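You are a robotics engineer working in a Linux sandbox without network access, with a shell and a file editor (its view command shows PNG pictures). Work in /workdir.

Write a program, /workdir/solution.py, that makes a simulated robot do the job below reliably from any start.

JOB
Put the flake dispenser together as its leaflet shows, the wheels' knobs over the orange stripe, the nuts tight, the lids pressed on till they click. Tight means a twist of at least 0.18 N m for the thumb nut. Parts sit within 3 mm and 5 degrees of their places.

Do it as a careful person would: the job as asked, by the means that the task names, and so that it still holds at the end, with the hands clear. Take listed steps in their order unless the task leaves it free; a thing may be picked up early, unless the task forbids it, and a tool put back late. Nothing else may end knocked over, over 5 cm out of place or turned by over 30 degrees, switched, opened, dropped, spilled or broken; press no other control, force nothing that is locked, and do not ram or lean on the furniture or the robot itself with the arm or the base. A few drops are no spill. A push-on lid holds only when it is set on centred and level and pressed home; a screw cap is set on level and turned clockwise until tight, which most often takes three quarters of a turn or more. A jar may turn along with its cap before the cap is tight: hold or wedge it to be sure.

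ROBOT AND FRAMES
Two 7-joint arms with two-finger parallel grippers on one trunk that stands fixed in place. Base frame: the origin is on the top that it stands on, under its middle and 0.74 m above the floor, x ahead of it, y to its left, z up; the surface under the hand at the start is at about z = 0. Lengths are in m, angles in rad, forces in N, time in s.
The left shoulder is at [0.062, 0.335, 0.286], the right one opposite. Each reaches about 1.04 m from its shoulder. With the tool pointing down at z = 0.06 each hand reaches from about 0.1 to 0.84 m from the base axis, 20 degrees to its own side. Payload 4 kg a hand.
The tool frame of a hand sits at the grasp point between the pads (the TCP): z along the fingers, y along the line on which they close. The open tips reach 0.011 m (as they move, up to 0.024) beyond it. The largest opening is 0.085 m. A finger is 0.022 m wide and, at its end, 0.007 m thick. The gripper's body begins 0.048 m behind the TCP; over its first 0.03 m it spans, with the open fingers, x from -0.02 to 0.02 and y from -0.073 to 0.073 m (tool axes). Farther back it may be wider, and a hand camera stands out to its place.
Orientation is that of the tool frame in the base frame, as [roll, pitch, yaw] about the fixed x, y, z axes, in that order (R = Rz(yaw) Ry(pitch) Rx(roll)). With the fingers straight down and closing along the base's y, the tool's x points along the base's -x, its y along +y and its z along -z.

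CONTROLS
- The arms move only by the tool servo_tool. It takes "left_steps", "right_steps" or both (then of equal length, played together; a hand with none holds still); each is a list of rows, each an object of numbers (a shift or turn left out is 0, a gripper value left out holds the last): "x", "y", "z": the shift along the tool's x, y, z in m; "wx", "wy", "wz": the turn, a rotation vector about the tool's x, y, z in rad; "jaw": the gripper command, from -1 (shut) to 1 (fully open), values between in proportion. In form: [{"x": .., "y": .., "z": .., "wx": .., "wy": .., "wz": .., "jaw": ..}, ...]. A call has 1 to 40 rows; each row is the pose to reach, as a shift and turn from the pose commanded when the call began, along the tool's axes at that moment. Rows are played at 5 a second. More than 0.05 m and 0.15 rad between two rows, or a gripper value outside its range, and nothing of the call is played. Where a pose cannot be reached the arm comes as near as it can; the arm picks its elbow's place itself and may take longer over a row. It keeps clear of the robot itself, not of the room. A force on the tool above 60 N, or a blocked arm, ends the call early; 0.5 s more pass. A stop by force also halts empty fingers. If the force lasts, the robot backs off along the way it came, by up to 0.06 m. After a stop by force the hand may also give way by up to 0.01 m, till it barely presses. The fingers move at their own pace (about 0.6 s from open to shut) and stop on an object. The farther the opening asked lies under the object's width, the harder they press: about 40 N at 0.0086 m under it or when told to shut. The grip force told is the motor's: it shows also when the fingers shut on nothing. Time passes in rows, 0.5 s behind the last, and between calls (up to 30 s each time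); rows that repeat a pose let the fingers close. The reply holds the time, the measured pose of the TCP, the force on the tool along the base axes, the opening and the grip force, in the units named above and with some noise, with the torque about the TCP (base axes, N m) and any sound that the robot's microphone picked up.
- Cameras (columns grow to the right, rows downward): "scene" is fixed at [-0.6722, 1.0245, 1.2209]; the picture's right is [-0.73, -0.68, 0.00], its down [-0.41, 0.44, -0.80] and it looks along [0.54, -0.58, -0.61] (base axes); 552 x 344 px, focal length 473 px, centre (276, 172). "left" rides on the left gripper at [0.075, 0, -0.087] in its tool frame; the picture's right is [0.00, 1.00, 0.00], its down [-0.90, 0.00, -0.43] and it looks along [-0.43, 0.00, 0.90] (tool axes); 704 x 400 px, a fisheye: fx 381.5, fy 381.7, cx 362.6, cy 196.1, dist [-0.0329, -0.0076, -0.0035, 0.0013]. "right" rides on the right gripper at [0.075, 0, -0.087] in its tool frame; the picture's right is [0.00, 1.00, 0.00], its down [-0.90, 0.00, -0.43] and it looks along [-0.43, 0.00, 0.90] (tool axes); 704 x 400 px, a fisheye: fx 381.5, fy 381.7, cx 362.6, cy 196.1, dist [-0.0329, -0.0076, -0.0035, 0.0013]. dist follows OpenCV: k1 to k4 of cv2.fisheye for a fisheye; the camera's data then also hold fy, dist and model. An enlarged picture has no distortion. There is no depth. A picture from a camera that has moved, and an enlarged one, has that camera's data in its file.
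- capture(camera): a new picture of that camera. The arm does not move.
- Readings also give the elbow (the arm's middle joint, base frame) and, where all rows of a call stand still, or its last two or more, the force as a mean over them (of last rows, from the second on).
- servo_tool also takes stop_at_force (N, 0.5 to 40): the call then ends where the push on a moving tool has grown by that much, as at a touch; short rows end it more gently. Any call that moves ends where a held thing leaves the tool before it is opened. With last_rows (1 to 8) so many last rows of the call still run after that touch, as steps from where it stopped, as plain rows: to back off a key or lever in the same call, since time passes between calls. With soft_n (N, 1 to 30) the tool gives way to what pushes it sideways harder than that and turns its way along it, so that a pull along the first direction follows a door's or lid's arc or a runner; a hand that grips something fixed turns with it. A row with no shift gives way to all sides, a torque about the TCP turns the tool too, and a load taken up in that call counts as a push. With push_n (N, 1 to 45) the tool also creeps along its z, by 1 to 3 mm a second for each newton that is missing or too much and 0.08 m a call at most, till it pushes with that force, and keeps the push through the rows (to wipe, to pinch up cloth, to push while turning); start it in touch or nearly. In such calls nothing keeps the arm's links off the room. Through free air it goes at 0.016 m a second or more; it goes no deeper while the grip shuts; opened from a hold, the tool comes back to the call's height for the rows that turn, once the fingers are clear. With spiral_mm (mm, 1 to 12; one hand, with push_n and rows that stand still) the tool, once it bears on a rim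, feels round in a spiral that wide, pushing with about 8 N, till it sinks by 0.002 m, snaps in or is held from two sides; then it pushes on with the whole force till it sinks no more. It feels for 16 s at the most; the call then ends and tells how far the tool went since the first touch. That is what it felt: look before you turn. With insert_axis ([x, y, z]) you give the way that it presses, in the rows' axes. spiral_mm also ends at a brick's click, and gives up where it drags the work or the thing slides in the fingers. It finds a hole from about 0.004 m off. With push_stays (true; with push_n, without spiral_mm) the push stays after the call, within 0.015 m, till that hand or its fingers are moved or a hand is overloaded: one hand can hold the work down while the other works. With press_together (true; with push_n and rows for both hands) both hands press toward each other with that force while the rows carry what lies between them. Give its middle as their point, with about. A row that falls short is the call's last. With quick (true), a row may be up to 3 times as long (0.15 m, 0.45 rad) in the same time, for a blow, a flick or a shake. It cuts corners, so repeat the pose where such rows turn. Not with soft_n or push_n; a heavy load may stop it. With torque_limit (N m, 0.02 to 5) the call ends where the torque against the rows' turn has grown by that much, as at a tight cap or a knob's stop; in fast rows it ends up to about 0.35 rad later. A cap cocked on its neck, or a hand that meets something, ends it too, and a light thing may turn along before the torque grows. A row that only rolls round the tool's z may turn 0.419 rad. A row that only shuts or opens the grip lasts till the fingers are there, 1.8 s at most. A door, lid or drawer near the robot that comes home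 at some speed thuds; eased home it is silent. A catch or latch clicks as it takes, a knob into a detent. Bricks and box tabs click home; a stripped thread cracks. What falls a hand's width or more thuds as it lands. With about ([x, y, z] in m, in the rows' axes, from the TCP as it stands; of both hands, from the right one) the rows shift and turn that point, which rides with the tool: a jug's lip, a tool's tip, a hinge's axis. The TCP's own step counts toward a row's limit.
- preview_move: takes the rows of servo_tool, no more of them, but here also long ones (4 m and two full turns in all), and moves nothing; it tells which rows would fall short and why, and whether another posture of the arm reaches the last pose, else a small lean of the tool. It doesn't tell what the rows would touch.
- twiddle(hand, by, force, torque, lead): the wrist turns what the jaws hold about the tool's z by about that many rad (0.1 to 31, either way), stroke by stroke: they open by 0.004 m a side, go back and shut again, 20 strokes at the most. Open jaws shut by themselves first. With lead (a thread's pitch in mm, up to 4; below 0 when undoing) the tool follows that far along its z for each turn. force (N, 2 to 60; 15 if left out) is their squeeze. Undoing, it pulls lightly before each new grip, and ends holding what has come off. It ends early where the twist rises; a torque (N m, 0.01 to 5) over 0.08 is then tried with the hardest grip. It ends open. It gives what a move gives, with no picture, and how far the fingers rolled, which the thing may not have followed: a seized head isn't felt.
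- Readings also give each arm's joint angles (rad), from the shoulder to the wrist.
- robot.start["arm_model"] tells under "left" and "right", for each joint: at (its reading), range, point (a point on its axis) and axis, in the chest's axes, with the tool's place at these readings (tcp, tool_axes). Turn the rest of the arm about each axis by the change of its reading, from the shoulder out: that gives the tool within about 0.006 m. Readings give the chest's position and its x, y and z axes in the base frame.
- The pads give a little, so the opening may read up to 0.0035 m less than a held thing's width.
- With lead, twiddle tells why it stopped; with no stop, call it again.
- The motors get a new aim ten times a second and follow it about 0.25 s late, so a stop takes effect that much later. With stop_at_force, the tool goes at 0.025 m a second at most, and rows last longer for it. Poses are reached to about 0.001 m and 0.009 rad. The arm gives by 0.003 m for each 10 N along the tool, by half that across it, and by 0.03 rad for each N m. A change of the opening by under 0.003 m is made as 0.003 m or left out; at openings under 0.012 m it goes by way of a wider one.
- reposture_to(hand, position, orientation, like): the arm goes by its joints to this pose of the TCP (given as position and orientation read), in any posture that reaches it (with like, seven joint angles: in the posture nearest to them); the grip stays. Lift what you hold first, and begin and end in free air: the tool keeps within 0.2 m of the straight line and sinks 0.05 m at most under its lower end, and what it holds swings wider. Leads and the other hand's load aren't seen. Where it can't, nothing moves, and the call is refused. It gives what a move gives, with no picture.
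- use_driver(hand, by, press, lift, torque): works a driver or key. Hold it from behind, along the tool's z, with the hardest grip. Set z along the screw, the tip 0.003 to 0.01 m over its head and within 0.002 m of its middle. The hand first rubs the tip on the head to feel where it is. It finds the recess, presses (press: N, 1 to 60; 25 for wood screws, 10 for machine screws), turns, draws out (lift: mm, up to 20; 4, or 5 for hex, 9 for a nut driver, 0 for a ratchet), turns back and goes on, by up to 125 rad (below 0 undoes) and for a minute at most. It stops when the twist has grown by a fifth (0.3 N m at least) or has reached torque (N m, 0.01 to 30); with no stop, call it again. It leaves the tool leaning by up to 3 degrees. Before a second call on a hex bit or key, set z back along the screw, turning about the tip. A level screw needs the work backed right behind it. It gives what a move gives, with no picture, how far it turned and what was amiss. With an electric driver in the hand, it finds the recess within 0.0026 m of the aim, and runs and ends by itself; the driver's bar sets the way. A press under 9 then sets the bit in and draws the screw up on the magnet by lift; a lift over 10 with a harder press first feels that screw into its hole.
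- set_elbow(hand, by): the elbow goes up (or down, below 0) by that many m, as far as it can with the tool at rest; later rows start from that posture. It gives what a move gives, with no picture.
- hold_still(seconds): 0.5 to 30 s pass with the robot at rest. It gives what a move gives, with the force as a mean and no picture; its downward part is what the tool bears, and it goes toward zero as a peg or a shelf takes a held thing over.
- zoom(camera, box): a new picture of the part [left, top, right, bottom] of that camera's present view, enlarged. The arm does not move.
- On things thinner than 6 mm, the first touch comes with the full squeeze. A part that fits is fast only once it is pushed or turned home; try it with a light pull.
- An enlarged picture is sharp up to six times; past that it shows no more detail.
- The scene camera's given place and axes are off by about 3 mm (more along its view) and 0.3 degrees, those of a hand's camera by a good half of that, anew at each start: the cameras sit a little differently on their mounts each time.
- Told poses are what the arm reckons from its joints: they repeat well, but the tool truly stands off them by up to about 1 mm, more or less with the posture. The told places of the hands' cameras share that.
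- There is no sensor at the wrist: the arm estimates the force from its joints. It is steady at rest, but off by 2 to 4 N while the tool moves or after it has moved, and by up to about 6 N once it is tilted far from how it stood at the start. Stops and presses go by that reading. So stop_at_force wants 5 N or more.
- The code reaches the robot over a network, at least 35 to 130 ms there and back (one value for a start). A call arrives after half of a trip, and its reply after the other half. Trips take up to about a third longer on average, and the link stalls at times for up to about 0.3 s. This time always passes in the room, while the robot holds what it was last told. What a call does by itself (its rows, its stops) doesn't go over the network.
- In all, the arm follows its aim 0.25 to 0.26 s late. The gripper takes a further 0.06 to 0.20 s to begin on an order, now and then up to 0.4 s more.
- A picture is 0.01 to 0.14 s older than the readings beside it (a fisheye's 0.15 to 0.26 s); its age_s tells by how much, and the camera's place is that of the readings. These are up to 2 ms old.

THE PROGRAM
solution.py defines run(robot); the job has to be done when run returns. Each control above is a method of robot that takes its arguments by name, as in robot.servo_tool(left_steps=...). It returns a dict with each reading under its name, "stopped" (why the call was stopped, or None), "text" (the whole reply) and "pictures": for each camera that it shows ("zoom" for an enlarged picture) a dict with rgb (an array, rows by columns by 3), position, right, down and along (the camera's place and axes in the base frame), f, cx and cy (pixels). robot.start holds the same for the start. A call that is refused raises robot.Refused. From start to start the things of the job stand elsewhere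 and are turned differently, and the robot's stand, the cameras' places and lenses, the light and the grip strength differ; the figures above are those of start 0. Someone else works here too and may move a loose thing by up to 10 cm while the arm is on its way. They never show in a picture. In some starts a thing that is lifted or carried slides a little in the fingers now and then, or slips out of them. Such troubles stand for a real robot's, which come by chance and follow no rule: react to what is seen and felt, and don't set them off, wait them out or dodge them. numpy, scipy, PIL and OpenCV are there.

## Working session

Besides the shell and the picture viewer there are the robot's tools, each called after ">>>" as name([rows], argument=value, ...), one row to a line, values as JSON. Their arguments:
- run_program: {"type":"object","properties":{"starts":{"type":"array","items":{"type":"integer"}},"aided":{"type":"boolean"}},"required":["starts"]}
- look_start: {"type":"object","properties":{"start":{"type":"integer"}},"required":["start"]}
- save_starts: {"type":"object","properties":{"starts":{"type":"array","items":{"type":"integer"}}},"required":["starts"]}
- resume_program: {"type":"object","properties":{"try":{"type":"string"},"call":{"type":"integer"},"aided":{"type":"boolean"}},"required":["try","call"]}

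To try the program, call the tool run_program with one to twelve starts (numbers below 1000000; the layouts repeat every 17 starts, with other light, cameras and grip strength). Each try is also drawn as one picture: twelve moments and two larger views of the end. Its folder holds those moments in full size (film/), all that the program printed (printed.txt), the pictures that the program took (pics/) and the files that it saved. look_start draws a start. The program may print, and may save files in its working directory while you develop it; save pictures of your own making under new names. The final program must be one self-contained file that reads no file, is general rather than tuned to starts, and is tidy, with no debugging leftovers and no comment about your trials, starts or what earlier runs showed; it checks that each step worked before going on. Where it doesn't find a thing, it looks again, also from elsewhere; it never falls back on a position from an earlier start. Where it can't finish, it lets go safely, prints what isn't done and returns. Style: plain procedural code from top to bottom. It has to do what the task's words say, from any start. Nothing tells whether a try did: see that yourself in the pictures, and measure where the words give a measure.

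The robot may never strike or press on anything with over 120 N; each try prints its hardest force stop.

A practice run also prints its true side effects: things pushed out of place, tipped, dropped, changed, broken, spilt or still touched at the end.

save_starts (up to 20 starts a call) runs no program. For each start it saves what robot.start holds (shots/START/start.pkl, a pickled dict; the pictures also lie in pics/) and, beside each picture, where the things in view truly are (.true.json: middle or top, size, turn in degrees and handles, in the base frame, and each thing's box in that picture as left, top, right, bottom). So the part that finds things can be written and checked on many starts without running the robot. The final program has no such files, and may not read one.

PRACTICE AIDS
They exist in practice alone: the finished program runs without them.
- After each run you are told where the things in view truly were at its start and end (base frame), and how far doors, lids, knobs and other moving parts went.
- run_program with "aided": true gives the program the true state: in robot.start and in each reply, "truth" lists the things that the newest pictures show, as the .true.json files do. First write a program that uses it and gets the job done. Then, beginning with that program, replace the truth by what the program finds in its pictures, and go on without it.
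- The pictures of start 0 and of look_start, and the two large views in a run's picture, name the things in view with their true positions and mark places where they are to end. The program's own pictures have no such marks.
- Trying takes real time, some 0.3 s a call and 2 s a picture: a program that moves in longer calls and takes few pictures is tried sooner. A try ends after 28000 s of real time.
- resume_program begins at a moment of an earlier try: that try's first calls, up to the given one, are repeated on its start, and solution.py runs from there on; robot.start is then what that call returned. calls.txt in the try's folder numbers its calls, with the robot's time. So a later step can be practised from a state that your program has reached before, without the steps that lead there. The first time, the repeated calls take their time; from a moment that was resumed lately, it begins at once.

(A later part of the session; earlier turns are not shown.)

```bash
cd /workdir && cat src/30_vision.py src/35_search.py
```

```text
# ---------------------------------------------------------------- fitting models to pictures

# How each colour differs from its surroundings, in brightness and in redness.
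CONTRAST = np.zeros((10, 2))
CONTRAST[[HAZE, WOOD, WHITE, BLACK, TEAL, ORANGE]] = [1, 0], [0.3, 1], [1, 0], [-1, 0], [0, -1], [0, 1]
# For the edges of each colour: the contrast at which one is half seen, and how much one counts.
FAINT = np.array([0.08, 0.04, 0.05, 0.08, 0.08] + 5 * [0.12])
WEIGHT = np.array([0.4, 0.25] + 8 * [1.0])
TAPS = np.linspace(-1, 1, 27)


def tones(rgb):
    """Log brightness and redness (below zero for teal) of every pixel."""
    rgb = rgb.astype(np.float32)
    total = rgb.sum(2) + 30
    return np.dstack([np.log(total), (2 * rgb[..., 0] - rgb[..., 1] - rgb[..., 2]) / total])


def camera_pose(picture):
    pose = np.eye(4)
    pose[:3] = np.column_stack([picture[key] for key in ("right", "down", "along", "position")])
    pose[:3, :3] = Rotation.from_matrix(pose[:3, :3]).as_matrix()
    return pose


def make_view(picture, correction, screens):
    """A pinhole picture with its camera's pose; screens are (model, pose) pairs in the way."""
    told = camera_pose(picture)
    layers = [cv2.GaussianBlur(tones(picture["rgb"]), (0, 0), 0.7)]
    for _ in range(3):
        layers.append(cv2.pyrDown(layers[-1]))
    return Record(told=told, camera=told @ correction, focal=picture["f"], layers=layers, screens=screens,
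                  centre=np.array([picture["cx"], picture["cy"]]) - 0.5, usual=np.median(layers[3], axis=(0, 1)),
                  size=np.array(picture["rgb"].shape[1::-1]))


def project(view, points):
    local = (points - view.camera[:3, 3]) @ view.camera[:3, :3]
    return local[..., :2] / np.maximum(local[..., 2:], 1e-3) * view.focal + view.centre


def in_sight(view, points, screens=()):
    """Which points lie in the picture with nothing in front of them."""
    pixels = project(view, points)
    seen = ((pixels > 4) & (pixels < view.size - 5)).all(1)
    for shape, pose in [*view.screens, *screens]:
        back = inverse(pose)
        eye = carry(back, view.camera[:3, 3])
        seen[seen] = first_hit(shape.solids, eye, carry(back, points[seen]) - eye) > 0.995
    return seen


def outline(shape, eye):
    """The edges seen from eye, all in the model's frame.

    Gives the points, their directions, their normals across the line of sight and their
    colours. On the silhouette the normals point outward, and clear material has the colour HAZE;
    other edges have the colour CLEAR or HOLE.
    """
    points, directions, owners = [shape.points], [shape.directions], [shape.owners]
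    for owner, solid in enumerate(shape.solids):
        toward = eye[:2] - solid[:2]
        if solid[6] and solid[7] != HOLE and np.hypot(*toward) > 1.5 * solid[3]:
            for side in (-1, 1):
                angle = np.arctan2(toward[1], toward[0]) + side * np.arccos(solid[3] / np.hypot(*toward))
                line = np.outer(spread(solid[5], shape.spacing), Z) + [np.cos(angle), np.sin(angle), 0]
                points.append(solid[:3] + line * solid[3:6])
                directions.append(np.tile(Z, (len(line), 1)))
                owners.append(np.full(len(line), owner))
    points, directions, owners = np.vstack(points), np.vstack(directions), np.concatenate(owners)
    rays = points - eye
    normals = np.cross(directions, unit(rays))
    seen = first_hit(shape.solids, eye, rays) > 1 - 0.3 * MM / np.linalg.norm(rays, axis=1)
    seen &= np.linalg.norm(normals, axis=1) > 0.3
    points, directions, owners, rays = points[seen], directions[seen], owners[seen], rays[seen]
    normals = unit(normals[seen])
    colours = shape.solids[owners, 7].astype(int)
    clear = colours == CLEAR
    free = np.zeros((2, len(rays)), bool)
    for row, beside in zip(free, (rays + 0.1 * MM * normals, rays - 0.1 * MM * normals)):
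        row[~clear] = np.isinf(first_hit(shape.solids, eye, beside[~clear]))
        if clear.any():
            row[clear] = np.isinf(first_hit(shape.solids, eye, beside[clear], passing=HOLE))
    normals[free[1]] *= -1
    rim = free[0] != free[1]
    first = np.where(np.abs(directions[:, 2:]) > 0.5, X, Z)
    slant = np.abs((normals * first).sum(1))
    rounding = shape.bevel * (slant + np.sqrt(np.abs(1 - slant ** 2)) - 1) * rim
    colours = np.where(clear, np.where(rim, HAZE, CLEAR), np.where(rim, colours, HOLE))
    return Record(points=points - rounding[:, None] * normals, directions=directions, normals=normals,
                  colours=colours, owners=owners)


def find_edges(shape, pose, view, reach, screens=()):
    """Looks for edges in the picture within reach of each edge of the model.

    Gives, for each edge point, the offsets along its normal and the strengths (0 to 1) of the
    picture's edges there; None if hardly any of the model is in sight.
    """
    eye = carry(inverse(pose), view.camera[:3, 3])
    edges = outline(shape, eye)
    seen = in_sight(view, carry(pose, edges.points), screens)
    if seen.sum() < 12:
        return None
    points, normals, colours = edges.points[seen], edges.normals[seen], edges.colours[seen]
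    pixel = np.median(np.linalg.norm(points - eye, axis=1)) / view.focal
    reach = max(reach, 4 * pixel)
    pitch = reach * (TAPS[1] - TAPS[0])
    level = int(np.clip(np.round(np.log2(1.3 * pitch / pixel)), 0, 3))
    across = points[:, None] + reach * TAPS[:, None] * normals[:, None]
    profile = 0
    for along in (-0.3, -0.1, 0.1, 0.3):
        places = across + along * min(shape.spacing, 4 * MM) * edges.directions[seen][:, None]
        pixels = (project(view, carry(pose, places)) / 2 ** level).astype(np.float32)
        profile = profile + cv2.remap(view.layers[level], pixels, None, cv2.INTER_CUBIC,
                                      borderMode=cv2.BORDER_REPLICATE) / 4
    drop = (profile[:, :-2] - profile[:, 2:]) * 1.5 * pixel * 2 ** level / pitch
    size = np.linalg.norm(drop, axis=2)
    expected = CONTRAST[colours]
    telling = expected.any(1)
    size[telling] = np.maximum((drop * expected[:, None]).sum(2), 0.2 * size)[telling]
    before, peak, after = size[:, :-2], size[:, 1:-1], size[:, 2:]
    fine = np.clip(0.5 * (after - before) / np.maximum(2 * peak - before - after, 1e-9), -0.5, 0.5)
    strength = ((peak > before) & (peak >= after)) * peak ** 2 / (peak ** 2 + FAINT[colours, None] ** 2)
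    return Record(points=points, normals=normals, colours=colours, owners=edges.owners[seen], pixel=pixel,
                  offsets=reach * TAPS[2:-2] + fine * pitch, strength=strength,
                  pull=strength * np.sqrt(peak / (peak.max(1, keepdims=True) + 1e-9)), weight=WEIGHT[colours])


def solve_edges(finds, slopes, widths, drift, freedom):
    """The step of the unknowns that lays most model edges on picture edges.

    slopes tell how the edge points move with the unknowns; widths are the shrinking
    tolerances; drift is how far the unknowns already are from their guess, and freedom how far
    they are expected to be at most.
    """
    offsets, pull = np.vstack([f.offsets for f in finds]), np.vstack([f.pull for f in finds])
    weight = np.concatenate([f.weight for f in finds])
    grain = np.concatenate([np.full(len(f.points), 0.6 * f.pixel) for f in finds])
    slopes = np.vstack(slopes)
    stiffness = 1 / np.asarray(freedom) ** 2
    step = np.zeros(len(stiffness))
    for width in widths:
        width = np.hypot(width, grain)
        miss = offsets - (slopes @ step)[:, None]
        belief = pull * np.exp(-0.5 * (miss / width[:, None]) ** 2)
        belief *= (0.2 * weight / width ** 2 / (belief.sum(1) + 0.2))[:, None]
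        system = slopes.T @ (slopes * belief.sum(1)[:, None]) + np.diag(stiffness)
        step += np.linalg.solve(system, slopes.T @ (belief * miss).sum(1) - stiffness * (drift + step))
    return step


def edge_slopes(find, frame):
    """How edge points move along their normals as the model shifts and turns in some frame.

    frame is the model's pose in that frame.
    """
    normals = find.normals @ frame[:3, :3].T
    return np.hstack([normals, np.cross(carry(frame, find.points), normals)])


def freedom(shifts, turns):
    """Six tolerances from mm and degrees; each may be one number or three."""
    return np.r_[np.ones(3) * shifts * MM, np.ones(3) * turns * DEG]


def agreement(finds):
    """The share of the models' edges that the pictures show where they should be."""
    total = hits = 0
    for find in finds:
        width = np.hypot(0.5 * MM, 0.9 * find.pixel)
        hits += find.weight @ (find.strength * np.exp(-0.5 * (find.offsets / width) ** 2)).max(1)
        total += find.weight.sum()
    return hits / (total + 3)


def fit(pieces, guess, views, loose, reach=6 * MM, screens=()):
    """Refines the pose of a rigid group of (model, pose in the group) pieces.

    Gives the pose and how well the pictures agree with it.
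    """
    pose = guess
    while True:
        placed = [(shape, pose @ place) for shape, place in pieces]
        finds, slopes = [], []
        for view, (index, (shape, place)) in product(views, enumerate(pieces)):
            others = [*screens, *placed[:index], *placed[index + 1:]]
            find = find_edges(shape, pose @ place, view, max(reach, 1.5 * MM), others)
            if find:
                finds.append(find)
                slopes.append(edge_slopes(find, place))
        if not finds or reach < 0.7 * MM:
            return pose, agreement(finds)
        widths = reach * np.geomspace(0.5, 0.2, 8)
        pose = nudged(pose, solve_edges(finds, slopes, widths, step_between(guess, pose), loose))
        reach /= 2


# ---------------------------------------------------------------- searching pictures for things

VOXEL = 3 * MM
HEADINGS = 8
TELLING_COLOURS = (WOOD, WHITE, BLACK, TEAL, ORANGE)


def colour_shares(tone, usual):
    """How much each tone looks like each of the telling colours, from 0 to 1."""
    light, red = tone[..., 0] - usual[0], tone[..., 1] - usual[1]
    teal, orange = np.clip((-red - 0.12) / 0.12, 0, 1), np.clip((red - 0.38) / 0.15, 0, 1)
    plain = 1 - teal - orange
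    return np.stack([np.clip((red - 0.1) / 0.1, 0, 1) * plain, np.clip((light - 0.1) / 0.25, 0, 1) * plain,
                     np.clip((0.15 - light) / 0.4, 0, 1) * plain, teal, orange], -1)


def overhead_clues(view):
    """Edges by heading and colours of a view, redrawn as if the camera looked straight down.

    Gives the layers, the last of which marks what is in sight, and their focal length.
    """
    eye, focal = view.camera[:3, 3], 130
    slants = (np.arange(-450, 450, dtype=np.float32) + 0.5) / (3 * focal)
    ground = eye + eye[2] * np.dstack([*np.meshgrid(slants, slants, indexing="ij"), -np.ones((900, 900))])
    level = int(np.clip(np.log2(view.focal / (3 * focal)), 0, 3))
    tone = cv2.remap(view.layers[level], (project(view, ground) / 2 ** level).astype(np.float32), None,
                     cv2.INTER_LINEAR, borderMode=cv2.BORDER_REPLICATE)
    seen = in_sight(view, ground[4::9, 4::9].reshape(-1, 3)).reshape(100, 100)
    seen = np.kron(ndimage.binary_erosion(seen), np.ones((3, 3), np.float32))
    along_x, along_y = (cv2.Sobel(tone, cv2.CV_32F, *order, scale=0.375) for order in ((0, 1), (1, 0)))
    energy = (along_x ** 2 + along_y ** 2).sum(2)
    doubled = np.arctan2(2 * (along_x * along_y).sum(2), (along_x ** 2 - along_y ** 2).sum(2))
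    strength = energy / (energy + 0.01) * (energy > 0.4 * cv2.dilate(energy, np.ones((3, 3))))
    layers = []
    for heading in range(HEADINGS):
        response = strength * np.clip(3 * np.cos(doubled - 2 * np.pi * heading / HEADINGS) - 1.6, 0, 1)
        layers.append(cv2.dilate(response, np.ones((3, 3))))
    layers += list(np.moveaxis(colour_shares(tone, view.usual), 2, 0))
    layers = [cv2.resize(layer, (300, 300), interpolation=cv2.INTER_AREA) * seen for layer in layers]
    return np.dstack([*layers, seen]), focal


def clue_volume(views, low, high):
    """For each voxel of a box, the mean of the clues that the views show there, from 0 to 255."""
    low = np.asarray(low, float)
    xs, ys, zs = (np.arange(low[axis], high[axis], VOXEL) for axis in range(3))
    maps = [(view.camera[:3, 3], *overhead_clues(view)) for view in views]
    clues = np.zeros((HEADINGS + len(TELLING_COLOURS), len(zs), len(xs), len(ys)), np.uint8)
    for level, z in enumerate(zs):
        total = np.zeros((len(xs), len(ys), len(clues) + 1), np.float32)
        for eye, layers, focal in maps:
            rows, columns = ((places - at) * focal / max(eye[2] - z, 0.01) + len(layers) / 2
                             for places, at in zip((xs, ys), eye))
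            (top, bottom), (left, right) = (np.searchsorted(line, (0, len(layers))) for line in (rows, columns))
            total[top:bottom, left:right] += layers[rows[top:bottom].astype(int)][:, columns[left:right].astype(int)]
        clues[:, level] = np.moveaxis(255 * total[..., :-1] / (total[..., -1:] + 0.3), 2, 0)
    return Record(low=low, clues=clues)


def coloured_patches(shape, eye):
    """Points of a model's telling colours that are seen from eye, and those colours."""
    targets = shape.skin[::max(1, len(shape.skin) // 150)]
    rays = 0.85 * targets + 0.15 * shape.middle - eye
    depth = first_hit(shape.solids, eye, rays)
    points = eye + (rays * np.minimum(depth, 9)[:, None])[np.isfinite(depth)]
    opaque = shape.solids[shape.solids[:, 7] > CLEAR]
    colours = opaque[np.abs(distances(opaque, points)).argmin(1), 7].astype(int)
    return points[colours >= WOOD], colours[colours >= WOOD]


def evenly(count, most):
    return np.unique(np.linspace(0, count - 1, min(count, most)).round().astype(int))


def propose(volume, kind, up, heights, most):
    """The likeliest poses, with their scores, of a thing whose direction up points upward.

    heights bounds where its lowest point may be.
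    """
    shape, tipped = SHAPES[kind], standing_on(up)
    edges = outline(shape, shape.middle + 0.5 * up)
    level = np.flatnonzero((np.abs(edges.directions @ up) < 0.45) & (edges.colours != CLEAR))
    inner = edges.colours[level] == HOLE
    chosen = np.r_[level[~inner][evenly((~inner).sum(), 36)], level[inner][evenly(inner.sum(), 12)]]
    patches, colours = coloured_patches(shape, shape.middle + 0.5 * up)
    tinted = [index for colour in set(colours) if kind != "hopper"
              for index in np.flatnonzero(colours == colour)[evenly((colours == colour).sum(), 20)]]
    points = np.vstack([edges.points[chosen], patches[tinted]]) - shape.middle
    below = -((shape.skin - shape.middle) @ up).min()
    _, levels, rows, columns = volume.clues.shape
    rises = np.round(points @ up / VOXEL).astype(int)
    first, last = np.round((np.array(heights) + below - volume.low[2]) / VOXEL).astype(int)
    first, last = max(first, 0), min(last + 1, levels)
    margin = int(np.linalg.norm(carry(tipped, points)[:, :2], axis=1).max() / VOXEL) + 2
    clues = np.pad(volume.clues, ((0, 0), (0, 0), (margin, margin), (margin, margin)))
    folds = KINDS[kind].folds if abs(up[2]) == 1 else 1
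    yaws = np.linspace(0, 2 * np.pi / max(folds, 1), int(3 * margin / folds) if folds else 1, endpoint=False)
    best = np.zeros((last - first, rows, columns), np.uint16)
    best_yaw = np.zeros(best.shape, np.float32)
    for yaw in yaws:
        facing = turn(Z * yaw) @ tipped
        across = carry(facing, edges.directions[chosen])
        headings = np.round(np.arctan2(across[:, 0], -across[:, 1]) * HEADINGS / np.pi).astype(int) % HEADINGS
        channels = np.r_[headings, HEADINGS + colours[tinted] - WOOD].astype(int)
        cells = np.round(carry(facing, points)[:, :2] / VOXEL).astype(int) + margin
        total = np.zeros_like(best)
        for channel, rise, (row, column) in zip(channels, rises, cells):
            if first + rise >= 0 and last + rise <= levels:
                total += clues[channel, first + rise:last + rise, row:row + rows, column:column + columns]
        np.putmask(best_yaw, total > best, yaw)
        np.maximum(best, total, out=best)
    flat, found = best.max(0), []
    for _ in range(most):
        row, column = np.unravel_index(flat.argmax(), flat.shape)
        height = best[:, row, column].argmax()
        place = shift(*volume.low + VOXEL * np.array([row, column, first + height]))
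        pose = place @ turn(Z * best_yaw[height, row, column]) @ tipped @ shift(*-shape.middle)
        found.append((flat[row, column] / 255 / len(points), pose))
        flat[max(row - 5, 0):row + 6, max(column - 5, 0):column + 6] = 0
    return found


def tints_at(view, points):
    columns, rows = project(view, points).round().astype(int).T
    return colour_shares(view.layers[0][rows, columns], view.usual)


def colour_agreement(shape, pose, views, screens):
    """The share of a model's coloured surface that has that colour in the pictures."""
    shares = [0.5]
    for view in views:
        points, colours = coloured_patches(shape, carry(inverse(pose), view.camera[:3, 3]))
        points = carry(pose, points)
        seen = in_sight(view, points, screens) & (colours > WHITE)
        tints = tints_at(view, points[seen])
        shares += list(tints[np.arange(len(tints)), colours[seen] - WOOD])
    return np.mean(shares) if len(shares) > 1 else 1.0


def wood_agreement(shape, pose, views, screens):
    """The share of a board's wooden holders of which the pictures show something."""
    shares = []
    for solid in shape.solids[shape.solids[:, 7] == WOOD]:
        points = carry(pose, solid[:3] + solid[3:6] * np.array(list(product((-0.9, 0, 0.9), (-0.9, 0, 0.9), (0, 1)))))
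        tints = [tints_at(view, points[in_sight(view, points, screens)])[:, 0] for view in views]
        shares.append(np.sort(np.concatenate([[0], *tints]))[-6:].mean())
    return np.mean(shares)


def share_in_sight(kind, pose, view, screens=()):
    skin = SHAPES[kind].skin
    return in_sight(view, carry(pose, skin[evenly(len(skin), 30)]), screens).mean()


def best_views(kind, pose, views, most=4):
    """The views that show most of a thing, and most closely."""
    worth = [share_in_sight(kind, pose, view) ** 2 / gap(view.camera, pose)[0] for view in views]
    return [views[index] for index in np.argsort(worth)[::-1][:most] if worth[index] > 0.3 * max(worth)]


def match(kind, guess, views, loose, reach, screens=()):
    """Fits a thing to the views, with its freedom along the room's axes. Gives its pose and a score from 0 to 1."""
    shape, place = SHAPES[kind], shift(*guess[:3, 3])
    facing = inverse(place) @ guess
    place, score = fit([(shape, facing)], place, views, loose, reach, screens)
    colouring = wood_agreement if "board" in kind else colour_agreement
    return place @ facing, score * (0.3 + 0.7 * colouring(shape, place @ facing, views, screens))


def levelled(kind, pose):
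    """The nearest pose in which a thing lies flat."""
    ups = np.vstack([carry(same, np.array(KINDS[kind].ups)) for same in symmetries(kind)])
    return pose @ inverse(standing_on(pose[2, :3], onto=ups[np.argmax(ups @ pose[2, :3])]))


def lies_flat(kind, pose):
    return gap(pose, levelled(kind, pose))[1] < 0.1 * DEG


def misfit(kind, pose, screens):
    """By how much a thing is inside something, afloat, or tilted away from anything to lean on."""
    skin = carry(pose, SHAPES[kind].skin)
    spaces = [skin[:, 2].min() - world.table, 1]
    for shape, place in screens:
        apart, holes = distances(shape.solids, carry(inverse(place), skin)), shape.solids[:, 7] == HOLE
        spaces += list(np.maximum(apart[:, ~holes], -apart[:, holes].min(1, initial=1, keepdims=True)).min(0))
    return max(-min(spaces), sorted(spaces)[0 if lies_flat(kind, pose) else 1])


def likelihood(kind, pose, score, screens):
    """A fit's score, less something where the thing is tilted, upside down or not properly supported."""
    if kind in FURNISHINGS:
        return score
    upside_down = pose[2, 2] < -0.5 and not KINDS[kind].flips
    doubt = np.interp(misfit(kind, pose, screens) / MM, (1.5, 6.5), (0, 0.15))
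    return score - doubt - 0.04 * (not lies_flat(kind, pose)) - 0.03 * upside_down


def settle(kind, guess, views, reach=7 * MM, screens=()):
    """Fits a thing that lies about: flat, unless the views or its neighbours show it tilted.

    Gives its pose and score.
    """
    views, flat = best_views(kind, guess, views), freedom(8, [0.01, 0.01, 15])
    if kind in FURNISHINGS:
        return match(kind, guess, views, freedom(8, 1) if kind == "leaflet" else flat, reach, screens)
    pose, score = match(kind, guess, views, freedom(8, 15), reach, screens)
    if not KINDS[kind].folds:
        pose = pose @ turn(Z * np.arctan2(pose[2, 1], pose[2, 0]))
    fits, tilt = [(pose, score)], gap(pose, levelled(kind, pose))[1]
    if score > 0.25 and tilt < 25 * DEG:
        fits += [match(kind, levelled(kind, start), views, flat, near, screens)
                 for start, near in [(pose, 3 * MM), (guess, reach)][:1 + (tilt > 3 * DEG)]]
    return max(fits, key=lambda found: likelihood(kind, *found, screens))


def settle_closely(kind, guess, views, screens):
    """Settles a thing from several tilts and heights and keeps the likeliest, as some look much the same."""
    views, middle = best_views(kind, guess, views), shift(*carry(guess, SHAPES[kind].middle))
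    tilts = [tilt * DEG * carry(turn(Z * heading * DEG), X)
             for tilt in (20, 45)[:1 + (kind == "nut")] for heading in range(0, 360, 60)]
    starts = [middle @ turn(tilt) @ inverse(middle) @ guess for tilt in tilts]
    starts += [raised(guess, rise * MM) for rise in (0, -4, 4)]
    fits = [match(kind, start, views, freedom(8, 15), 5 * MM, screens) for start in starts]
    fits.sort(key=lambda found: -found[1])
    fits = [settle(kind, start, views, 3 * MM, screens) for start in [pose for pose, _ in fits[:2]] + starts[-3:]]
    return max(fits, key=lambda found: likelihood(kind, *found, screens))
```

```bash
cd /workdir && cat src/40_motion.py src/50_routes.py
```

```text
# ---------------------------------------------------------------- arms and cameras

HANDS = ("left", "right")
DOWN = np.diag([-1.0, 1, -1, 1])
OPEN = 85 * MM
ROW_KEYS = ("x", "y", "z", "wx", "wy", "wz")
rig = Record()


def other(hand):
    return HANDS[hand == "left"]


def call(control, **arguments):
    """Runs one control of the robot and keeps its readings."""
    reply = getattr(rig.robot, control)(**arguments)
    rig.readings.update(reply)
    rig.clicked |= any(sound in str(reply.get("heard")) for sound in ("snap", "click"))
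    return reply


def tool_pose(hand):
    pose = shift(*rig.readings[hand + "_position"])
    pose[:3, :3] = Rotation.from_euler("xyz", rig.readings[hand + "_orientation"]).as_matrix()
    return pose


def joints(hand):
    """The joint angles, counted for either arm as for the left one."""
    return rig.arms[hand].senses * rig.readings[hand + "_joint angles"]


def opening(hand):
    return rig.readings[hand + "_grip_width"]


def set_up_rig(robot):
    rig.robot, rig.readings, rig.arms, rig.clicked = robot, dict(robot.start), {}, False
    for hand, side in zip(HANDS, (1, -1)):
        told, lens = robot.start["arm_model"][hand], robot.start["pictures"][hand]
        chain = np.array([*told["point"][1::2], told["tcp"]])
        shoulder = np.r_[told["point"][0][:2], chain[0, 2]] + robot.start["chest position"]
        rig.arms[hand] = Record(
            side=side, shoulder=shoulder, links=np.linalg.norm(np.diff(chain, axis=0), axis=1),
            limits=np.array(told["range"]), senses=np.resize([-np.sign(told["axis"][0][2]), 1], 7),
            parking=shift(*shoulder + [0.15, 0.21 * side, 0]) @ turn(Z * np.pi) @ DOWN,
            lens=lens, mount=inverse(tool_pose(hand)) @ camera_pose(lens), correction=np.eye(4),
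            aim=tool_pose(hand), held=None, hold=None, width=None, slipped=False, mishaps=[])


def forward(hand, angles):
    """The tool's pose at these joint angles, leaving out the small offsets between the links."""
    arm = rig.arms[hand]
    pose = shift(*arm.shoulder) @ turn(-Z * angles[0])
    for bend, length, roll in zip(angles[1::2], arm.links, angles[2::2]):
        pose = pose @ turn(Y * bend) @ shift(z=length) @ turn(Z * roll)
    return pose @ turn(Z * np.pi)


def posture(hand, poses):
    """The joint angles, with the elbow up, that come nearest to one pose or to each of many."""
    upper, lower, last = rig.arms[hand].links
    x, y, z = np.moveaxis(poses[..., :3, 3] - last * poses[..., :3, 2] - rig.arms[hand].shoulder, -1, 0)
    heading = np.arctan2(y, x)
    elbow = np.arccos(np.clip((x * x + y * y + z * z - upper ** 2 - lower ** 2) / (2 * upper * lower), -1, 1))
    shoulder = np.arctan2(np.hypot(x, y), z) - np.arctan2(lower * np.sin(elbow), upper + lower * np.cos(elbow))
    slope = shoulder + elbow
    along = np.stack([np.cos(heading) * np.sin(slope), np.sin(heading) * np.sin(slope), np.cos(slope)], -1)
    across = np.stack([-np.sin(heading), np.cos(heading), 0 * heading], -1)
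    wrist = np.stack([np.cross(across, along), across, along], -2) @ poses[..., :3, :3]
    way = np.where(wrist[..., 0, 2] < -0.6 * np.abs(wrist[..., 1, 2]), -1, 1)
    return np.stack([-heading, shoulder, 0 * elbow, elbow, np.arctan2(way * wrist[..., 1, 2], way * wrist[..., 0, 2]),
                     way * np.arccos(np.clip(wrist[..., 2, 2], -1, 1)),
                     np.arctan2(-way * wrist[..., 2, 1], way * wrist[..., 2, 0])], -1)


def slack(hand, angles):
    """How far the joints are from the ends of their ranges; 1 is the least that will do."""
    low, high = rig.arms[hand].limits.T
    return np.minimum((angles - low) / [0.9, 0.2, 0.3, 0.25, 0.3, 0.08, 0.3],
                      (high - angles) / [0.9, 0.2, 0.3, 0.04, 0.3, 0.08, 0.3]).min(-1)


def reachable(hand, pose):
    return slack(hand, posture(hand, pose)) > 0.5


def astray(hand):
    """Whether an arm has left the elbow-up posture, on which all plans count."""
    arm, angles = rig.arms[hand], posture(hand, tool_pose(hand))
    elbow = arm.shoulder + carry(turn(-Z * angles[0]) @ turn(Y * angles[1]), Z * arm.links[0])
    return np.linalg.norm(elbow - rig.readings[hand + "_elbow"]) > 0.2 or abs(joints(hand) - angles)[6] > 1.1


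def note_arrival(hand, goal):
    """Keeps track of the commanded pose: a small miss is the joints' play, a large one means that it has shifted."""
    miss = step_between(goal, tool_pose(hand)).reshape(2, 3)
    size = (miss ** 2).sum(1, keepdims=True)
    rig.arms[hand].aim = nudged(goal, (miss * size / (size + np.square([[1.1 * MM], [0.008]]))).ravel())


def move(hand, *goals, width=None, stride=40 * MM, rest=0, **options):
    """Goes through the goals in straight lines. Gives why the arm was stopped, or None."""
    arm = rig.arms[hand]
    path = [arm.aim]
    for goal in goals:
        start, step = path[-1], step_between(path[-1], goal)
        count = int(max(np.linalg.norm(step[:3]) / stride, np.linalg.norm(step[3:]) / 0.14)) + 1
        path += [nudged(start, step * (index + 1) / count) for index in range(count)]
    path = path[1:] + path[-1:] * rest
    jaw = {} if width is None else {"jaw": float(np.clip(2 * width / OPEN - 1, -1, 1))}
    for first in range(0, len(path), 22):
        start, poses = arm.aim, path[first:first + 22]
        rows = [dict(zip(ROW_KEYS, step_between(start, pose).tolist()), **jaw) for pose in poses]
        stopped = call("servo_tool", **{hand + "_steps": rows}, **options)["stopped"]
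        distance, angle = gap(poses[-1], tool_pose(hand))
        if stopped or "push_n" in options:
            arm.aim = tool_pose(hand)
            arm.slipped |= "left the tool" in (stopped or "")
            return stopped
        arm.aim = poses[-1]
        if gap(start, arm.aim)[0] > 3 * MM:
            note_arrival(hand, poses[-1])
        if distance > 8 * MM or angle > 0.05:
            arm.aim = tool_pose(hand)
            return "fell short"
    return None


def back_off(hand, goal):
    """Leaves a touch. After a push the commanded pose lies deeper than the tool, so one move may not do."""
    if move(hand, goal, stride=15 * MM):
        move(hand, goal, stride=15 * MM)


def reposture(hand, pose):
    """Goes to a pose by the joints, into the elbow-up posture. Tells whether it did."""
    try:
        stopped = call("reposture_to", hand=hand, position=pose[:3, 3].tolist(),
                       orientation=Rotation.from_matrix(pose[:3, :3]).as_euler("xyz").tolist(),
                       like=(rig.arms[hand].senses * posture(hand, pose)).tolist())["stopped"]
    except rig.robot.Refused:
        return False
    rig.arms[hand].aim = tool_pose(hand) if stopped else pose
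    return not stopped


def photograph(hand, points=None):
    """An enlarged view, from a hand's camera, of some points or of the middle of its picture."""
    arm = rig.arms[hand]
    height, width = arm.lens["rgb"].shape[:2]
    centre, half = np.array([arm.lens["cx"], arm.lens["cy"]]), height / 2
    if points is not None:
        local = carry(inverse(tool_pose(hand) @ arm.mount), points)
        angles = np.arctan2(np.linalg.norm(local[:, :2], axis=1, keepdims=True), local[:, 2:])
        pixels = np.clip(centre + arm.lens["f"] * angles * unit(local[:, :2]), 0, [width, height])
        centre = (pixels.min(0) + pixels.max(0)) / 2
        half = np.clip(np.ptp(pixels, axis=0).max() / 2 + 15, 55, half)
    centre = np.clip(centre, half, [width - half, height - half])
    box = np.round(np.r_[centre - half, centre + half]).astype(int).tolist()
    picture = call("zoom", camera=hand, box=box)["pictures"]["zoom"]
    screens = [(gripper(opening(each)), tool_pose(each)) for each in HANDS]
    screens += [(SHAPES[rig.arms[each].held], tool_pose(each) @ rig.arms[each].hold)
                for each in HANDS if rig.arms[each].held]
    view = make_view(picture, arm.correction, screens + [(robot_stand(), np.eye(4))])
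    view.hand = hand
    return view


def viewpoint(hand, eye, yaw, lean):
    """The tool pose that puts a hand's camera at eye."""
    facing = turn(Z * yaw) @ DOWN @ turn(Y * lean)
    return shift(*eye) @ facing @ shift(*-rig.arms[hand].mount[:3, 3])


# ---------------------------------------------------------------- moving without touching anything

AMPLE = 40 * MM
world = Record(things=[], table=0.0, empty_spots=[])


@dataclass(eq=False)
class Thing:
    """Something on the table. Once it is built in, seat is its place in the frame of the dispenser's base."""
    kind: str
    pose: np.ndarray
    seat: np.ndarray = None


def things_of(kind):
    return [thing for thing in world.things if thing.kind == kind]


def skin_of(thing):
    return carry(thing.pose, SHAPES[thing.kind].skin)


def robot_stand():
    """The arms' columns and the foot of the mast between them."""
    solids = [block(BLACK, 200, 110, 0, 125, x=-20), drum(BLACK, 60, 0, 300, x=-10)]
    for x, y, z in (arm.shoulder / MM for arm in rig.arms.values()):
        solids += [drum(WHITE, 98, 0, z + 50, x, y), block(BLACK, 98, 98, -10, 0, x, y)]
    return Record(solids=np.array(solids))


def obstacles(hand, *spared):
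    """What a hand must keep off: the table, the walls, the shelf overhead, the robot and the things."""
    table = world.table / MM
    wall = max([skin_of(thing)[:, 0].max() / MM + 20 for thing in things_of("leaflet")], default=650)
    room = [block(GREY, 4000, 4000, table - 500, table), block(GREY, 1000, 4000, 0, 2000, x=wall + 500),
            block(GREY, 1000, 4000, table + 690, 2000, x=900),
            *[block(GREY, 4000, 1000, 0, 2000, y=1260 * side) for side in SIDES],
            drum(WHITE, 210, 0, 500, *rig.arms[other(hand)].shoulder[:2] / MM)]
    clouds = [skin_of(thing) for thing in world.things if thing not in spared]
    idle = carry(rig.arms[other(hand)].parking, gripper(OPEN).skin)
    points = np.vstack([idle, *clouds])
    return Record(solids=np.vstack([room, robot_stand().solids]), points=points[points[:, 2] > world.table + 2 * MM])


def space_round(shape, pose, scene, ample=AMPLE):
    """How far a body stays from the obstacles, up to what is ample."""
    local = carry(inverse(pose), scene.points)
    for axis in range(3):
        line = shape.skin[:, axis]
        local = local[(local[:, axis] > line.min() - ample) & (local[:, axis] < line.max() + ample)]
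    return min(clearance(shape.solids, local).min(initial=ample),
               distances(scene.solids, carry(pose, shape.skin)).min())


def space_for(hand, pose, scene):
    """How far a hand at this pose, and what it holds, stay from the obstacles."""
    arm = rig.arms[hand]
    space = space_round(gripper(opening(hand)), pose, scene)
    return min(space, space_round(SHAPES[arm.held], pose @ arm.hold, scene)) if arm.held else space


def sweep(hand, start, goal):
    """Closely spaced poses after start up to goal, along which the joints turn evenly."""
    first, last = posture(hand, start), posture(hand, goal)
    count = int(max(gap(start, goal)[0] / 0.03, np.linalg.norm(last - first) / 0.12)) + 1
    shares = np.arange(1, count) / count
    poses = [forward(hand, first + share * (last - first)) for share in shares]
    for pose, share in zip(poses, shares):
        pose[2, 3] = start[2, 3] + share * (goal[2, 3] - start[2, 3])
    return poses + [goal]


def arch_over(hand, poses, scene):
    """Lifts a row of poses over the obstacles. Gives the least space along it and the path."""
    heights = []
    for pose in poses:
        tried = []
        for lift in np.arange(0, 0.3, 0.015):
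            tried.append(space_for(hand, raised(pose, lift), scene) if reachable(hand, raised(pose, lift)) else -1)
            if tried[-1] > 0.7 * AMPLE:
                break
        heights.append(pose[2, 3] + 0.015 * np.argmax(np.round(tried, 3)))
    heights = np.minimum(np.maximum.accumulate(heights), np.maximum.accumulate(heights[::-1])[::-1])
    path = [raised(pose, height - pose[2, 3]) for pose, height in zip(poses, heights)]
    path = [raised(pose, max(pose[2, 3], neighbour[2, 3]) - pose[2, 3])
            for pair in zip(path, path[1:]) for pose, neighbour in (pair, pair[::-1])]
    path = [pose for pose, before in zip(path, [poses[0]] + path) if max(gap(before, pose)) > 1e-4]
    space = min([space_for(hand, pose, scene) if reachable(hand, pose) else -1 for pose in path], default=AMPLE)
    return space, path + poses[-1:]


def route(hand, goal):
    """A path to the goal, direct or round a corner, that touches nothing; None if there is none."""
    start, scene = rig.arms[hand].aim, obstacles(hand)
    enough = min(10 * MM, 0.8 * space_for(hand, start, scene), 0.8 * space_for(hand, goal, scene))
    corners = [shift(0.13 * np.cos(angle), 0.13 * np.sin(angle)) @ end
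               for end in (goal, start) for angle in np.arange(8) * 45 * DEG]
    corners.sort(key=lambda corner: gap(start, corner)[0] + gap(corner, goal)[0])
    for corner in [start, *corners] if space_for(hand, goal, scene) > 0 else []:
        if corner is start or reachable(hand, corner):
            space, path = arch_over(hand, [start, *sweep(hand, start, corner), *sweep(hand, corner, goal)], scene)
            if space >= max(enough, 0):
                return path
    return None


def follow(hand, path):
    return path is not None and not move(hand, *path)


def withdraw(hand):
    """Draws a hand straight back toward its shoulder, above everything, and parks it. Tells whether it did."""
    arm = rig.arms[hand]
    high = raised(arm.aim, arm.parking[2, 3] - arm.aim[2, 3])
    outward = (high[:3, 3] - arm.shoulder) * [1, 1, 0]
    move(hand, high, shift(*0.26 * unit(outward) - outward) @ high)
    return reposture(hand, arm.parking)


def park(hand):
    """Takes a hand out of the way, with its elbow up. Tells whether it is there."""
    arm = rig.arms[hand]
    if gap(arm.aim, arm.parking)[0] > 0.01 and not follow(hand, route(hand, arm.parking)):
        return withdraw(hand)
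    if astray(hand):
        reposture(hand, arm.parking)
    return True


def travel(hand, goal):
    """Takes a hand to a pose in free air, with the other one out of the way. Tells whether it did."""
    park(other(hand))
    for _ in range(2):
        if astray(hand):
            call("set_elbow", hand=hand, by=0.15)
        if astray(hand):
            park(hand)
        if follow(hand, route(hand, goal)):
            return True
        if rig.arms[hand].slipped:
            return False
    rig.arms[hand].mishaps.append(goal)
    return False


def bad_luck(hand, poses):
    """How often this hand has failed near one pose or near each of many."""
    return sum((np.linalg.norm(poses[..., :3, 3] - failed[:3, 3], axis=-1) < 0.1)
               & (np.linalg.norm(poses[..., :3, :3] - failed[:3, :3], axis=(-2, -1)) < 0.7)
               for failed in rig.arms[hand].mishaps)
```

```bash
cd /workdir && cat src/60_looking.py src/70_plan.py
```

```text
# ---------------------------------------------------------------- knowing where the things are

# From where the left camera surveys the table: x, y, z, and the hand's yaw and lean in degrees.
SURVEY = [(0.27, 0.52, 0.41, 90, 20), (0.27, 0.32, 0.41, 90, 20), (0.27, 0.12, 0.41, 90, 20),
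          (0.20, 0.02, 0.39, 30, 5), (0.33, 0.12, 0.36, 100, 5), (0.45, -0.02, 0.38, 185, 5),
          (0.45, 0.12, 0.41, 90, 20), (0.45, 0.32, 0.41, 90, 20), (0.45, 0.52, 0.41, 90, 20)]
TABLE_CORNERS = (0.05, -0.68), (0.72, 0.68)
# The scores from which a fit counts as a sighting, and as a sure one.
SEEN, SURE = 0.3, 0.45


def assembly():
    """The base and the parts that are built in."""
    return things_of("base") + [thing for thing in world.things if thing.seat is not None]


def loose_parts(*kinds):
    return [thing for thing in world.things
            if thing.seat is None and thing.kind in (kinds or KINDS) and thing.kind not in FURNISHINGS]


def forget(*things):
    world.things = [thing for thing in world.things if thing not in things]


def give_up(thing):
    """Forgets a thing that is not where it was thought to be."""
    world.empty_spots.append((thing.kind, thing.pose))
    forget(thing)


def missing(kind):
    return KINDS[kind].count - len(things_of(kind)) - sum(arm.held == kind for arm in rig.arms.values())


def screens_near(point, *spared):
    """The things that may hide something at this point from a camera above."""
    return [(SHAPES[thing.kind], thing.pose) for thing in world.things
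            if thing not in spared and np.linalg.norm(thing.pose[:2, 3] - point[:2]) < SHAPES[thing.kind].radius + 0.1]


def calibrate(views):
    """Corrects how the cameras sit on the hands, by the fingers, the base and the boards in the views."""
    marks = [thing for thing in world.things if thing.kind in ("base", "hopper board", "pillar board")]
    guesses, pads = [thing.pose for thing in marks], open_pads()
    loose = np.r_[np.tile(freedom(3, 0.2), 2), np.tile(freedom(20, [0.05, 0.05, 5]), len(marks))]
    drift = np.zeros((2 + len(marks), 6))
    for reach in np.array([10, 7, 5, 3.5, 2.5, 1.5, 1]) * MM:
        finds, slopes = [], []
        for view in views:
            fingers = (pads, view.told @ inverse(rig.arms[view.hand].mount), Record(**{**vars(view), "screens": []}))
            for index, sight in enumerate([fingers, *[(SHAPES[thing.kind], thing.pose, view) for thing in marks]]):
                find = find_edges(*sight, reach)
                if find:
                    slope = np.zeros((len(find.points), *drift.shape))
                    slope[:, HANDS.index(view.hand)] = -edge_slopes(find, inverse(view.camera) @ sight[1])
                    if sight is not fingers:
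                        slope[:, 1 + index] = edge_slopes(find, np.eye(4))
                    finds.append(find)
                    slopes.append(slope.reshape(len(slope), -1))
        drift += solve_edges(finds, slopes, reach * np.geomspace(0.5, 0.2, 8), drift.ravel(), loose).reshape(-1, 6)
        for hand, step in zip(HANDS, drift):
            rig.arms[hand].correction = nudged(np.eye(4), step)
        for thing, guess, step in zip(marks, guesses, drift[2:]):
            thing.pose = nudged(guess, step)
        for view in views:
            view.camera = view.told @ rig.arms[view.hand].correction


def can_rest(kind, pose):
    """Whether a thing at this pose would lie on something, and not inside anything."""
    skin, cores = carry(pose, SHAPES[kind].skin), carry(pose, SHAPES[kind].solids[:, :3])
    spaces = [skin[:, 2].min() - world.table]
    if distances(robot_stand().solids, cores * [1, 1, 0]).min() < 5 * MM:
        return False
    for thing in world.things:
        solids, back = SHAPES[thing.kind].solids, inverse(thing.pose)
        holder = (thing.kind in (*FURNISHINGS, "catcher") or thing.seat is not None) \
            and kind not in (*FURNISHINGS, thing.kind)
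        if not holder and distances(solids, carry(back, cores)).min() < 0:
            return False
        spaces.append(clearance(solids, carry(back, skin)).min())
    return abs(min(spaces)) < (6.5 if kind not in FURNISHINGS else 25) * MM


def explain(volume, thing):
    """Wipes the clues that a known thing accounts for, unless other things may lie on it."""
    if thing.kind not in ("base", "hopper board", "pillar board") and thing.seat is None:
        cells = np.round((skin_of(thing) - volume.low) / VOXEL).astype(np.int32)
        ground = np.zeros(volume.clues.shape[2:], np.uint8)
        cv2.fillConvexPoly(ground, cv2.convexHull(cells[:, 1::-1]), 1)
        volume.clues[:, :, ground > 0] = 0


def credit(kind, pose, score):
    """A fit's likelihood, less something for each time that such a thing was sought there in vain."""
    in_vain = sum(kind == sought and gap(pose, spot)[0] < 0.04 for sought, spot in world.empty_spots)
    return likelihood(kind, pose, score, screens_near(pose[:3, 3])) - 0.08 * in_vain


def search(views, corners, kinds, heights, leaning=False, least=SEEN):
    """Adds the missing things of these kinds that the views show between two corners of the table.

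    heights bounds how far above the table they may rest, and least is the credit that they need.
    """
    heights = world.table + np.array(heights)
    volume = clue_volume(views, [*corners[0], heights[0] - VOXEL], [*corners[1], heights[1] + 0.13])
    for thing in world.things:
        explain(volume, thing)
    for kind in filter(missing, kinds):
        most = 2 if kind in FURNISHINGS else missing(kind) + 3
        guesses = [guess for up in KINDS[kind].ups for _, guess in propose(volume, kind, up, heights, most)]
        if "board" in kind:
            guesses = [guess @ turn(Z * quarter * 90 * DEG) for guess in guesses for quarter in range(4)]
        elif leaning and kind not in FURNISHINGS:
            others = [found for up in leaning_ups(kind) for found in propose(volume, kind, up, heights, most)]
            guesses += [guess for _, guess in sorted(others, key=lambda found: -found[0])[:15]]
        fits = [settle(kind, guess, views, screens=screens_near(guess[:3, 3])) for guess in guesses]
        fits.sort(key=lambda found: -found[1])
        if kind in ("nut", "hopper") or leaning and kind not in FURNISHINGS:
            fits[:most] = [settle_closely(kind, pose, views, screens_near(pose[:3, 3])) for pose, _ in fits[:most]]
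        for worth, pose in sorted([(credit(kind, *found), found[0]) for found in fits], key=lambda rated: -rated[0]):
            if missing(kind) and worth > least and len(best_views(kind, pose, views)) > 1 and can_rest(kind, pose):
                world.things.append(Thing(kind, pose))
                explain(volume, world.things[-1])


def survey():
    """Views of the whole table."""
    views = []
    for hand, (x, y, z, yaw, lean) in product(HANDS, SURVEY):
        side = rig.arms[hand].side
        if travel(hand, viewpoint(hand, (x, side * y, z), side * yaw * DEG, lean * DEG)):
            views.append(photograph(hand))
    return views


def take_stock(views):
    """Finds the table, the furnishings and the parts in the first survey, and calibrates the cameras."""
    search(views, TABLE_CORNERS, FURNISHINGS, (-0.02, 0.01))
    calibrate(views)
    world.table = np.median([thing.pose[2, 3] for thing in world.things if thing.kind != "leaflet"] or [0])
    search(views, TABLE_CORNERS, KINDS, (-MM, 24 * MM))


def look_round(point, radius, height, hand=None):
    """Views from three sides of what lies round a point, if possible with this hand's camera."""
    tours = []
    for each, yaw in product(HANDS, np.arange(12) * 30 * DEG):
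        facing = shift(*point) @ turn(Z * yaw)
        poses = np.array([viewpoint(each, carry(facing, height * np.array(eye)), yaw, lean * DEG)
                          for *eye, lean in ((0.05, 0.33, 1, 18), (-0.42, 0, 0.95, 0), (0.05, -0.33, 1, 18))])
        angles = posture(each, poses)
        if slack(each, angles).min() > 1:
            effort = np.linalg.norm(angles[1] - posture(each, rig.arms[each].aim)) + abs(angles[1, 6])
            tours.append((effort + 5 * (each != hand) + 4 * np.sum(bad_luck(each, poses)), each, poses))
    for _, each, poses in sorted(tours, key=lambda tour: tour[0]):
        scene = obstacles(each)
        if all(space_for(each, pose, scene) > 12 * MM for pose in poses):
            around = point + radius * np.array([X, Y, -X, -Y])
            return [photograph(each, around) for pose in poses if travel(each, pose)]
    return look_round(point, radius, height + 0.04, hand) if point[2] + height < 0.45 else []


def review(views, *spared):
    """Updates the loose parts and boards that the views show. Gives the parts that are gone, now forgotten."""
    gone = []
    for thing in things_of("hopper board") + things_of("pillar board") + loose_parts():
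        screens = screens_near(thing.pose[:3, 3], thing)
        showing = [view for view in views if share_in_sight(thing.kind, thing.pose, view, screens) > 0.5]
        if len(showing) > 1 and thing not in spared:
            pose, score = settle(thing.kind, thing.pose, showing, 5 * MM, screens)
            if score > SURE:
                thing.pose = pose
            elif thing.kind not in FURNISHINGS:
                gone.append(thing)
    forget(*gone)
    return gone


def find_near(point):
    """Looks for the missing things round a point of the table."""
    views = look_round(np.r_[point[:2], world.table], 0.2, 0.38)
    review(views)
    near = [skin_of(thing)[:, 2].max() for thing in world.things
            if thing.kind != "leaflet" and np.linalg.norm(thing.pose[:2, 3] - point[:2]) < 0.15]
    if views and any(map(missing, KINDS)):
        heights = -MM, max(near + [0.02]) - world.table
        search(views, (point[:2] - 0.18, point[:2] + 0.18), KINDS, heights, leaning=True, least=SURE)


def find_anywhere():
    """Looks over the whole table again."""
    views = survey()
    review(views)
    search(views, TABLE_CORNERS, KINDS, (-MM, 24 * MM), leaning=True)


def shift_assembly(parts, change):
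    for part in parts:
        part.pose = change @ part.pose


def track_assembly(views):
    """Refines where the dispenser stands. Tells whether the views show it about where it was."""
    parts = assembly()
    before = parts[0].pose
    pieces = [(SHAPES[part.kind], inverse(before) @ part.pose) for part in parts]
    pose, score = fit(pieces, before, views, freedom([4, 4, 0.02], [0.005, 0.005, 2]))
    if score > SEEN:
        shift_assembly(parts, pose @ inverse(before))
    return score > SEEN


def find_assembly():
    """Finds the dispenser after it has been moved. Tells whether it did."""
    base, *parts = assembly()
    views = look_round(base.pose[:3, 3], 0.2, 0.4)
    forget(base, *parts)
    search(views, (base.pose[:2, 3] - 0.28, base.pose[:2, 3] + 0.28), ["base"], (-MM, MM))
    found = things_of("base")
    forget(*found)
    world.things += [base, *parts]
    if found:
        shift_assembly([base, *parts], found[0].pose @ inverse(base.pose))
    return track_assembly(views)


# ---------------------------------------------------------------- choosing how to take a part

# Where each kind may be gripped: x and z of the middle between the pads and the width there, in mm,
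# and the angle in degrees from the model's y to the line on which the pads close.
GRIPS = {
    "catcher": [(x, 3, 55, 0) for x in (0, -25, 25, -50, 50)],
    "pillar": [(0, z, 22, 0) for z in (20, 0, -20)],
    "plate": [(x, 2.5, 56, 0) for x in (0, -25, 25, -50, 50)],
    "nut": [(0, z, 28, 0) for z in (4, 0)],
    "chute": [(0, z, 52, angle) for z in (22, 9) for angle in (0, 90)],
    "wheel": [(0, -35, 31, 0), (0, 6, 35, 0)],
    "hopper": [(0, z, 59, 0) for z in (28, 0)],
    "lid": [(0, 9, 22, 0), (0, -2, 60, 0)],
}
# How far off that middle the pads may sit, how far their tips reach past it (mm), and the cost of that.
BITES = [(0, 14, 0), (0, 9, 0.4), (0, 5, 1.5), (6, 7, 1.8), (-6, 7, 1.8)]
RELEASE = 9 * MM


@lru_cache(maxsize=None)
def grasps_of(kind):
    """All ways to hold a kind: the tool's poses in the model's frame, the widths and the costs."""
    found = []
    for (rank, (x, z, width, angle)), (aside, bite, cost), pitch in product(
            enumerate(GRIPS[kind]), BITES, np.arange(24) * 15 * DEG):
        pose = (shift(x * MM, 0, z * MM) @ turn(Z * angle * DEG) @ DOWN @ turn(Y * pitch)
                @ shift(aside * MM, 0, bite * MM - fingertip(width * MM)))
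        if distances(gripper((width + 4) * MM).solids, carry(inverse(pose), SHAPES[kind].skin)).min() > 1.2 * MM:
            found.append((pose, width * MM, cost + 0.5 * rank))
    return [np.array(column) for column in zip(*found)]


def awkwardness(hand, poses, most_tilt):
    """The cost of tool poses by their tilt and by the arm's posture; inf where they will not do."""
    tilt, angles = np.arccos(np.clip(-poses[..., 2, 2], -1, 1)), posture(hand, poses)
    spare = slack(hand, angles)
    cost = (6 * (tilt / most_tilt) ** 2 + 3 * tilt + 0.05 * angles[..., 6] ** 2 + 0.6 * angles[..., 1] ** 2
            + 1 / np.maximum(spare, 1) + 3 * (angles[..., 5] < 0.35) + 4 * bad_luck(hand, poses))
    return np.where((spare > 1) & (tilt < most_tilt) & (np.abs(angles[..., 5]) > 0.2), cost, np.inf)


def way_in(hand, pose, spreads, width, scene, closed_scene, lift):
    """The best way for open jaws along the tool's z to a pose, from which closed ones go straight up.

    Gives its cost (inf if there is none), the pose where it begins and the opening to use.
    """
    best = Record(cost=np.inf)
    closed = space_round(gripper(width), pose, closed_scene, 10 * MM)
    if closed < MM or not reachable(hand, raised(pose, lift)):
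        return best
    closed = min(closed, *[space_round(gripper(width), raised(pose, share * lift), closed_scene, 10 * MM)
                           for share in (0.3, 1)])
    for spread_by in spreads:
        jaws, space, start = min(width + spread_by, OPEN), closed, None
        for back in np.array([0, 15, 35, 55, 72, 90]) * MM:
            here = space_round(gripper(jaws), pose @ shift(z=-back), scene, 10 * MM)
            if here < (MM if back < 0.04 else space) or not reachable(hand, pose @ shift(z=-back)):
                break
            space, start = min(space, here), pose @ shift(z=-back)
        if space >= MM and start is not None and gap(start, pose)[0] > 0.03:
            cost = (3 * MM / space) ** 2 + 0.02 / gap(start, pose)[0] + 8 * MM / spread_by
            if cost < best.cost:
                best = Record(cost=cost, start=start, back=gap(start, pose)[0], jaws=jaws, pose=pose)
    return best


def plan_transfer(thing, targets, depth, most_tilt):
    """Chooses a hand, a grasp and one of the targets, to which the thing is lowered from depth above.

    most_tilt bounds the tool's tilt at the target. Gives None if nothing fits.
    """
    holds, widths, costs = grasps_of(thing.kind)
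    poses = [ends[None] @ holds[:, None] for ends in (thing.pose @ symmetries(thing.kind), targets)]
    guessed = [np.array([awkwardness(hand, end, tilt) for hand in HANDS])
               for end, tilt in zip(poses, (80 * DEG, most_tilt))]
    checked = [np.full(cost.shape, np.inf) for cost in guessed]
    scenes = [(obstacles(hand), obstacles(hand, thing)) for hand in HANDS]
    ways = {}
    for doubt in 1 + 0.015 * np.arange(3000):
        hopes = [np.minimum(guess + doubt, check) for guess, check in zip(guessed, checked)]
        totals = costs + hopes[0].min(2) + hopes[1].min(2)
        if np.isinf(totals.min()):
            break
        arm, grasp = np.unravel_index(totals.argmin(), totals.shape)
        choices = [(end, arm, grasp, hopes[end][arm, grasp].argmin()) for end in (0, 1)]
        if all(choice in ways for choice in choices):
            return Record(hand=HANDS[arm], width=widths[grasp], hold=inverse(holds[grasp]), cost=totals.min(),
                          source=ways[choices[0]], target=ways[choices[1]])
        end, *index = next(choice for choice in choices if choice not in ways)
        way = way_in(HANDS[arm], poses[end][grasp, index[2]], [RELEASE] if end else [20 * MM, 8 * MM], widths[grasp],
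                     scenes[arm][end], scenes[arm][1], depth + 0.03 if end else 0.1)
        ways[(end, *index)] = way
        checked[end][tuple(index)] = guessed[end][tuple(index)] + way.cost
        guessed[end][tuple(index)] = np.inf
    return None


def free_spots(thing):
    """Some places on the bare table, among the furnishings, with room for a thing."""
    clouds = [skin_of(each)[::5, :2] for each in world.things if each.kind in FURNISHINGS]
    region = cv2.convexHull(np.vstack([*clouds, *[arm.shoulder[:2] for arm in rig.arms.values()]]).astype(np.float32))
    grid = np.array([(x, y, world.table) for x in np.arange(0.16, 0.56, 0.02) for y in np.arange(-0.5, 0.5, 0.02)
                     if cv2.pointPolygonTest(region, (x, y), True) > 0])
    space = np.min([clearance(SHAPES[each.kind].solids, carry(inverse(each.pose), grid))
                    for each in world.things if each is not thing], axis=0)
    space = np.minimum(space, clearance(robot_stand().solids, grid) - 0.06)
    spots = []
    for index in np.argsort(-space):
        if space[index] > min(SHAPES[thing.kind].radius, 0.03) + 0.01 \
                and all(np.linalg.norm(grid[index] - spot) > 0.07 for spot in spots):
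            spots.append(grid[index])
    return spots[:8]


def resting_poses(thing, ups):
    """Poses in which a thing could be put down clear of the others, with one of these directions up."""
    shape, scene = SHAPES[thing.kind], obstacles(HANDS[0], thing)
    scene.solids = robot_stand().solids
    poses = [raised(shift(*spot), -(shape.skin @ up).min()) @ turn(Z * yaw) @ standing_on(up)
             for spot, up, yaw in product(free_spots(thing), ups, np.arange(12) * 30 * DEG)]
    return np.array([pose for pose in poses if space_round(shape, pose, scene) > 20 * MM]).reshape(-1, 4, 4)
```

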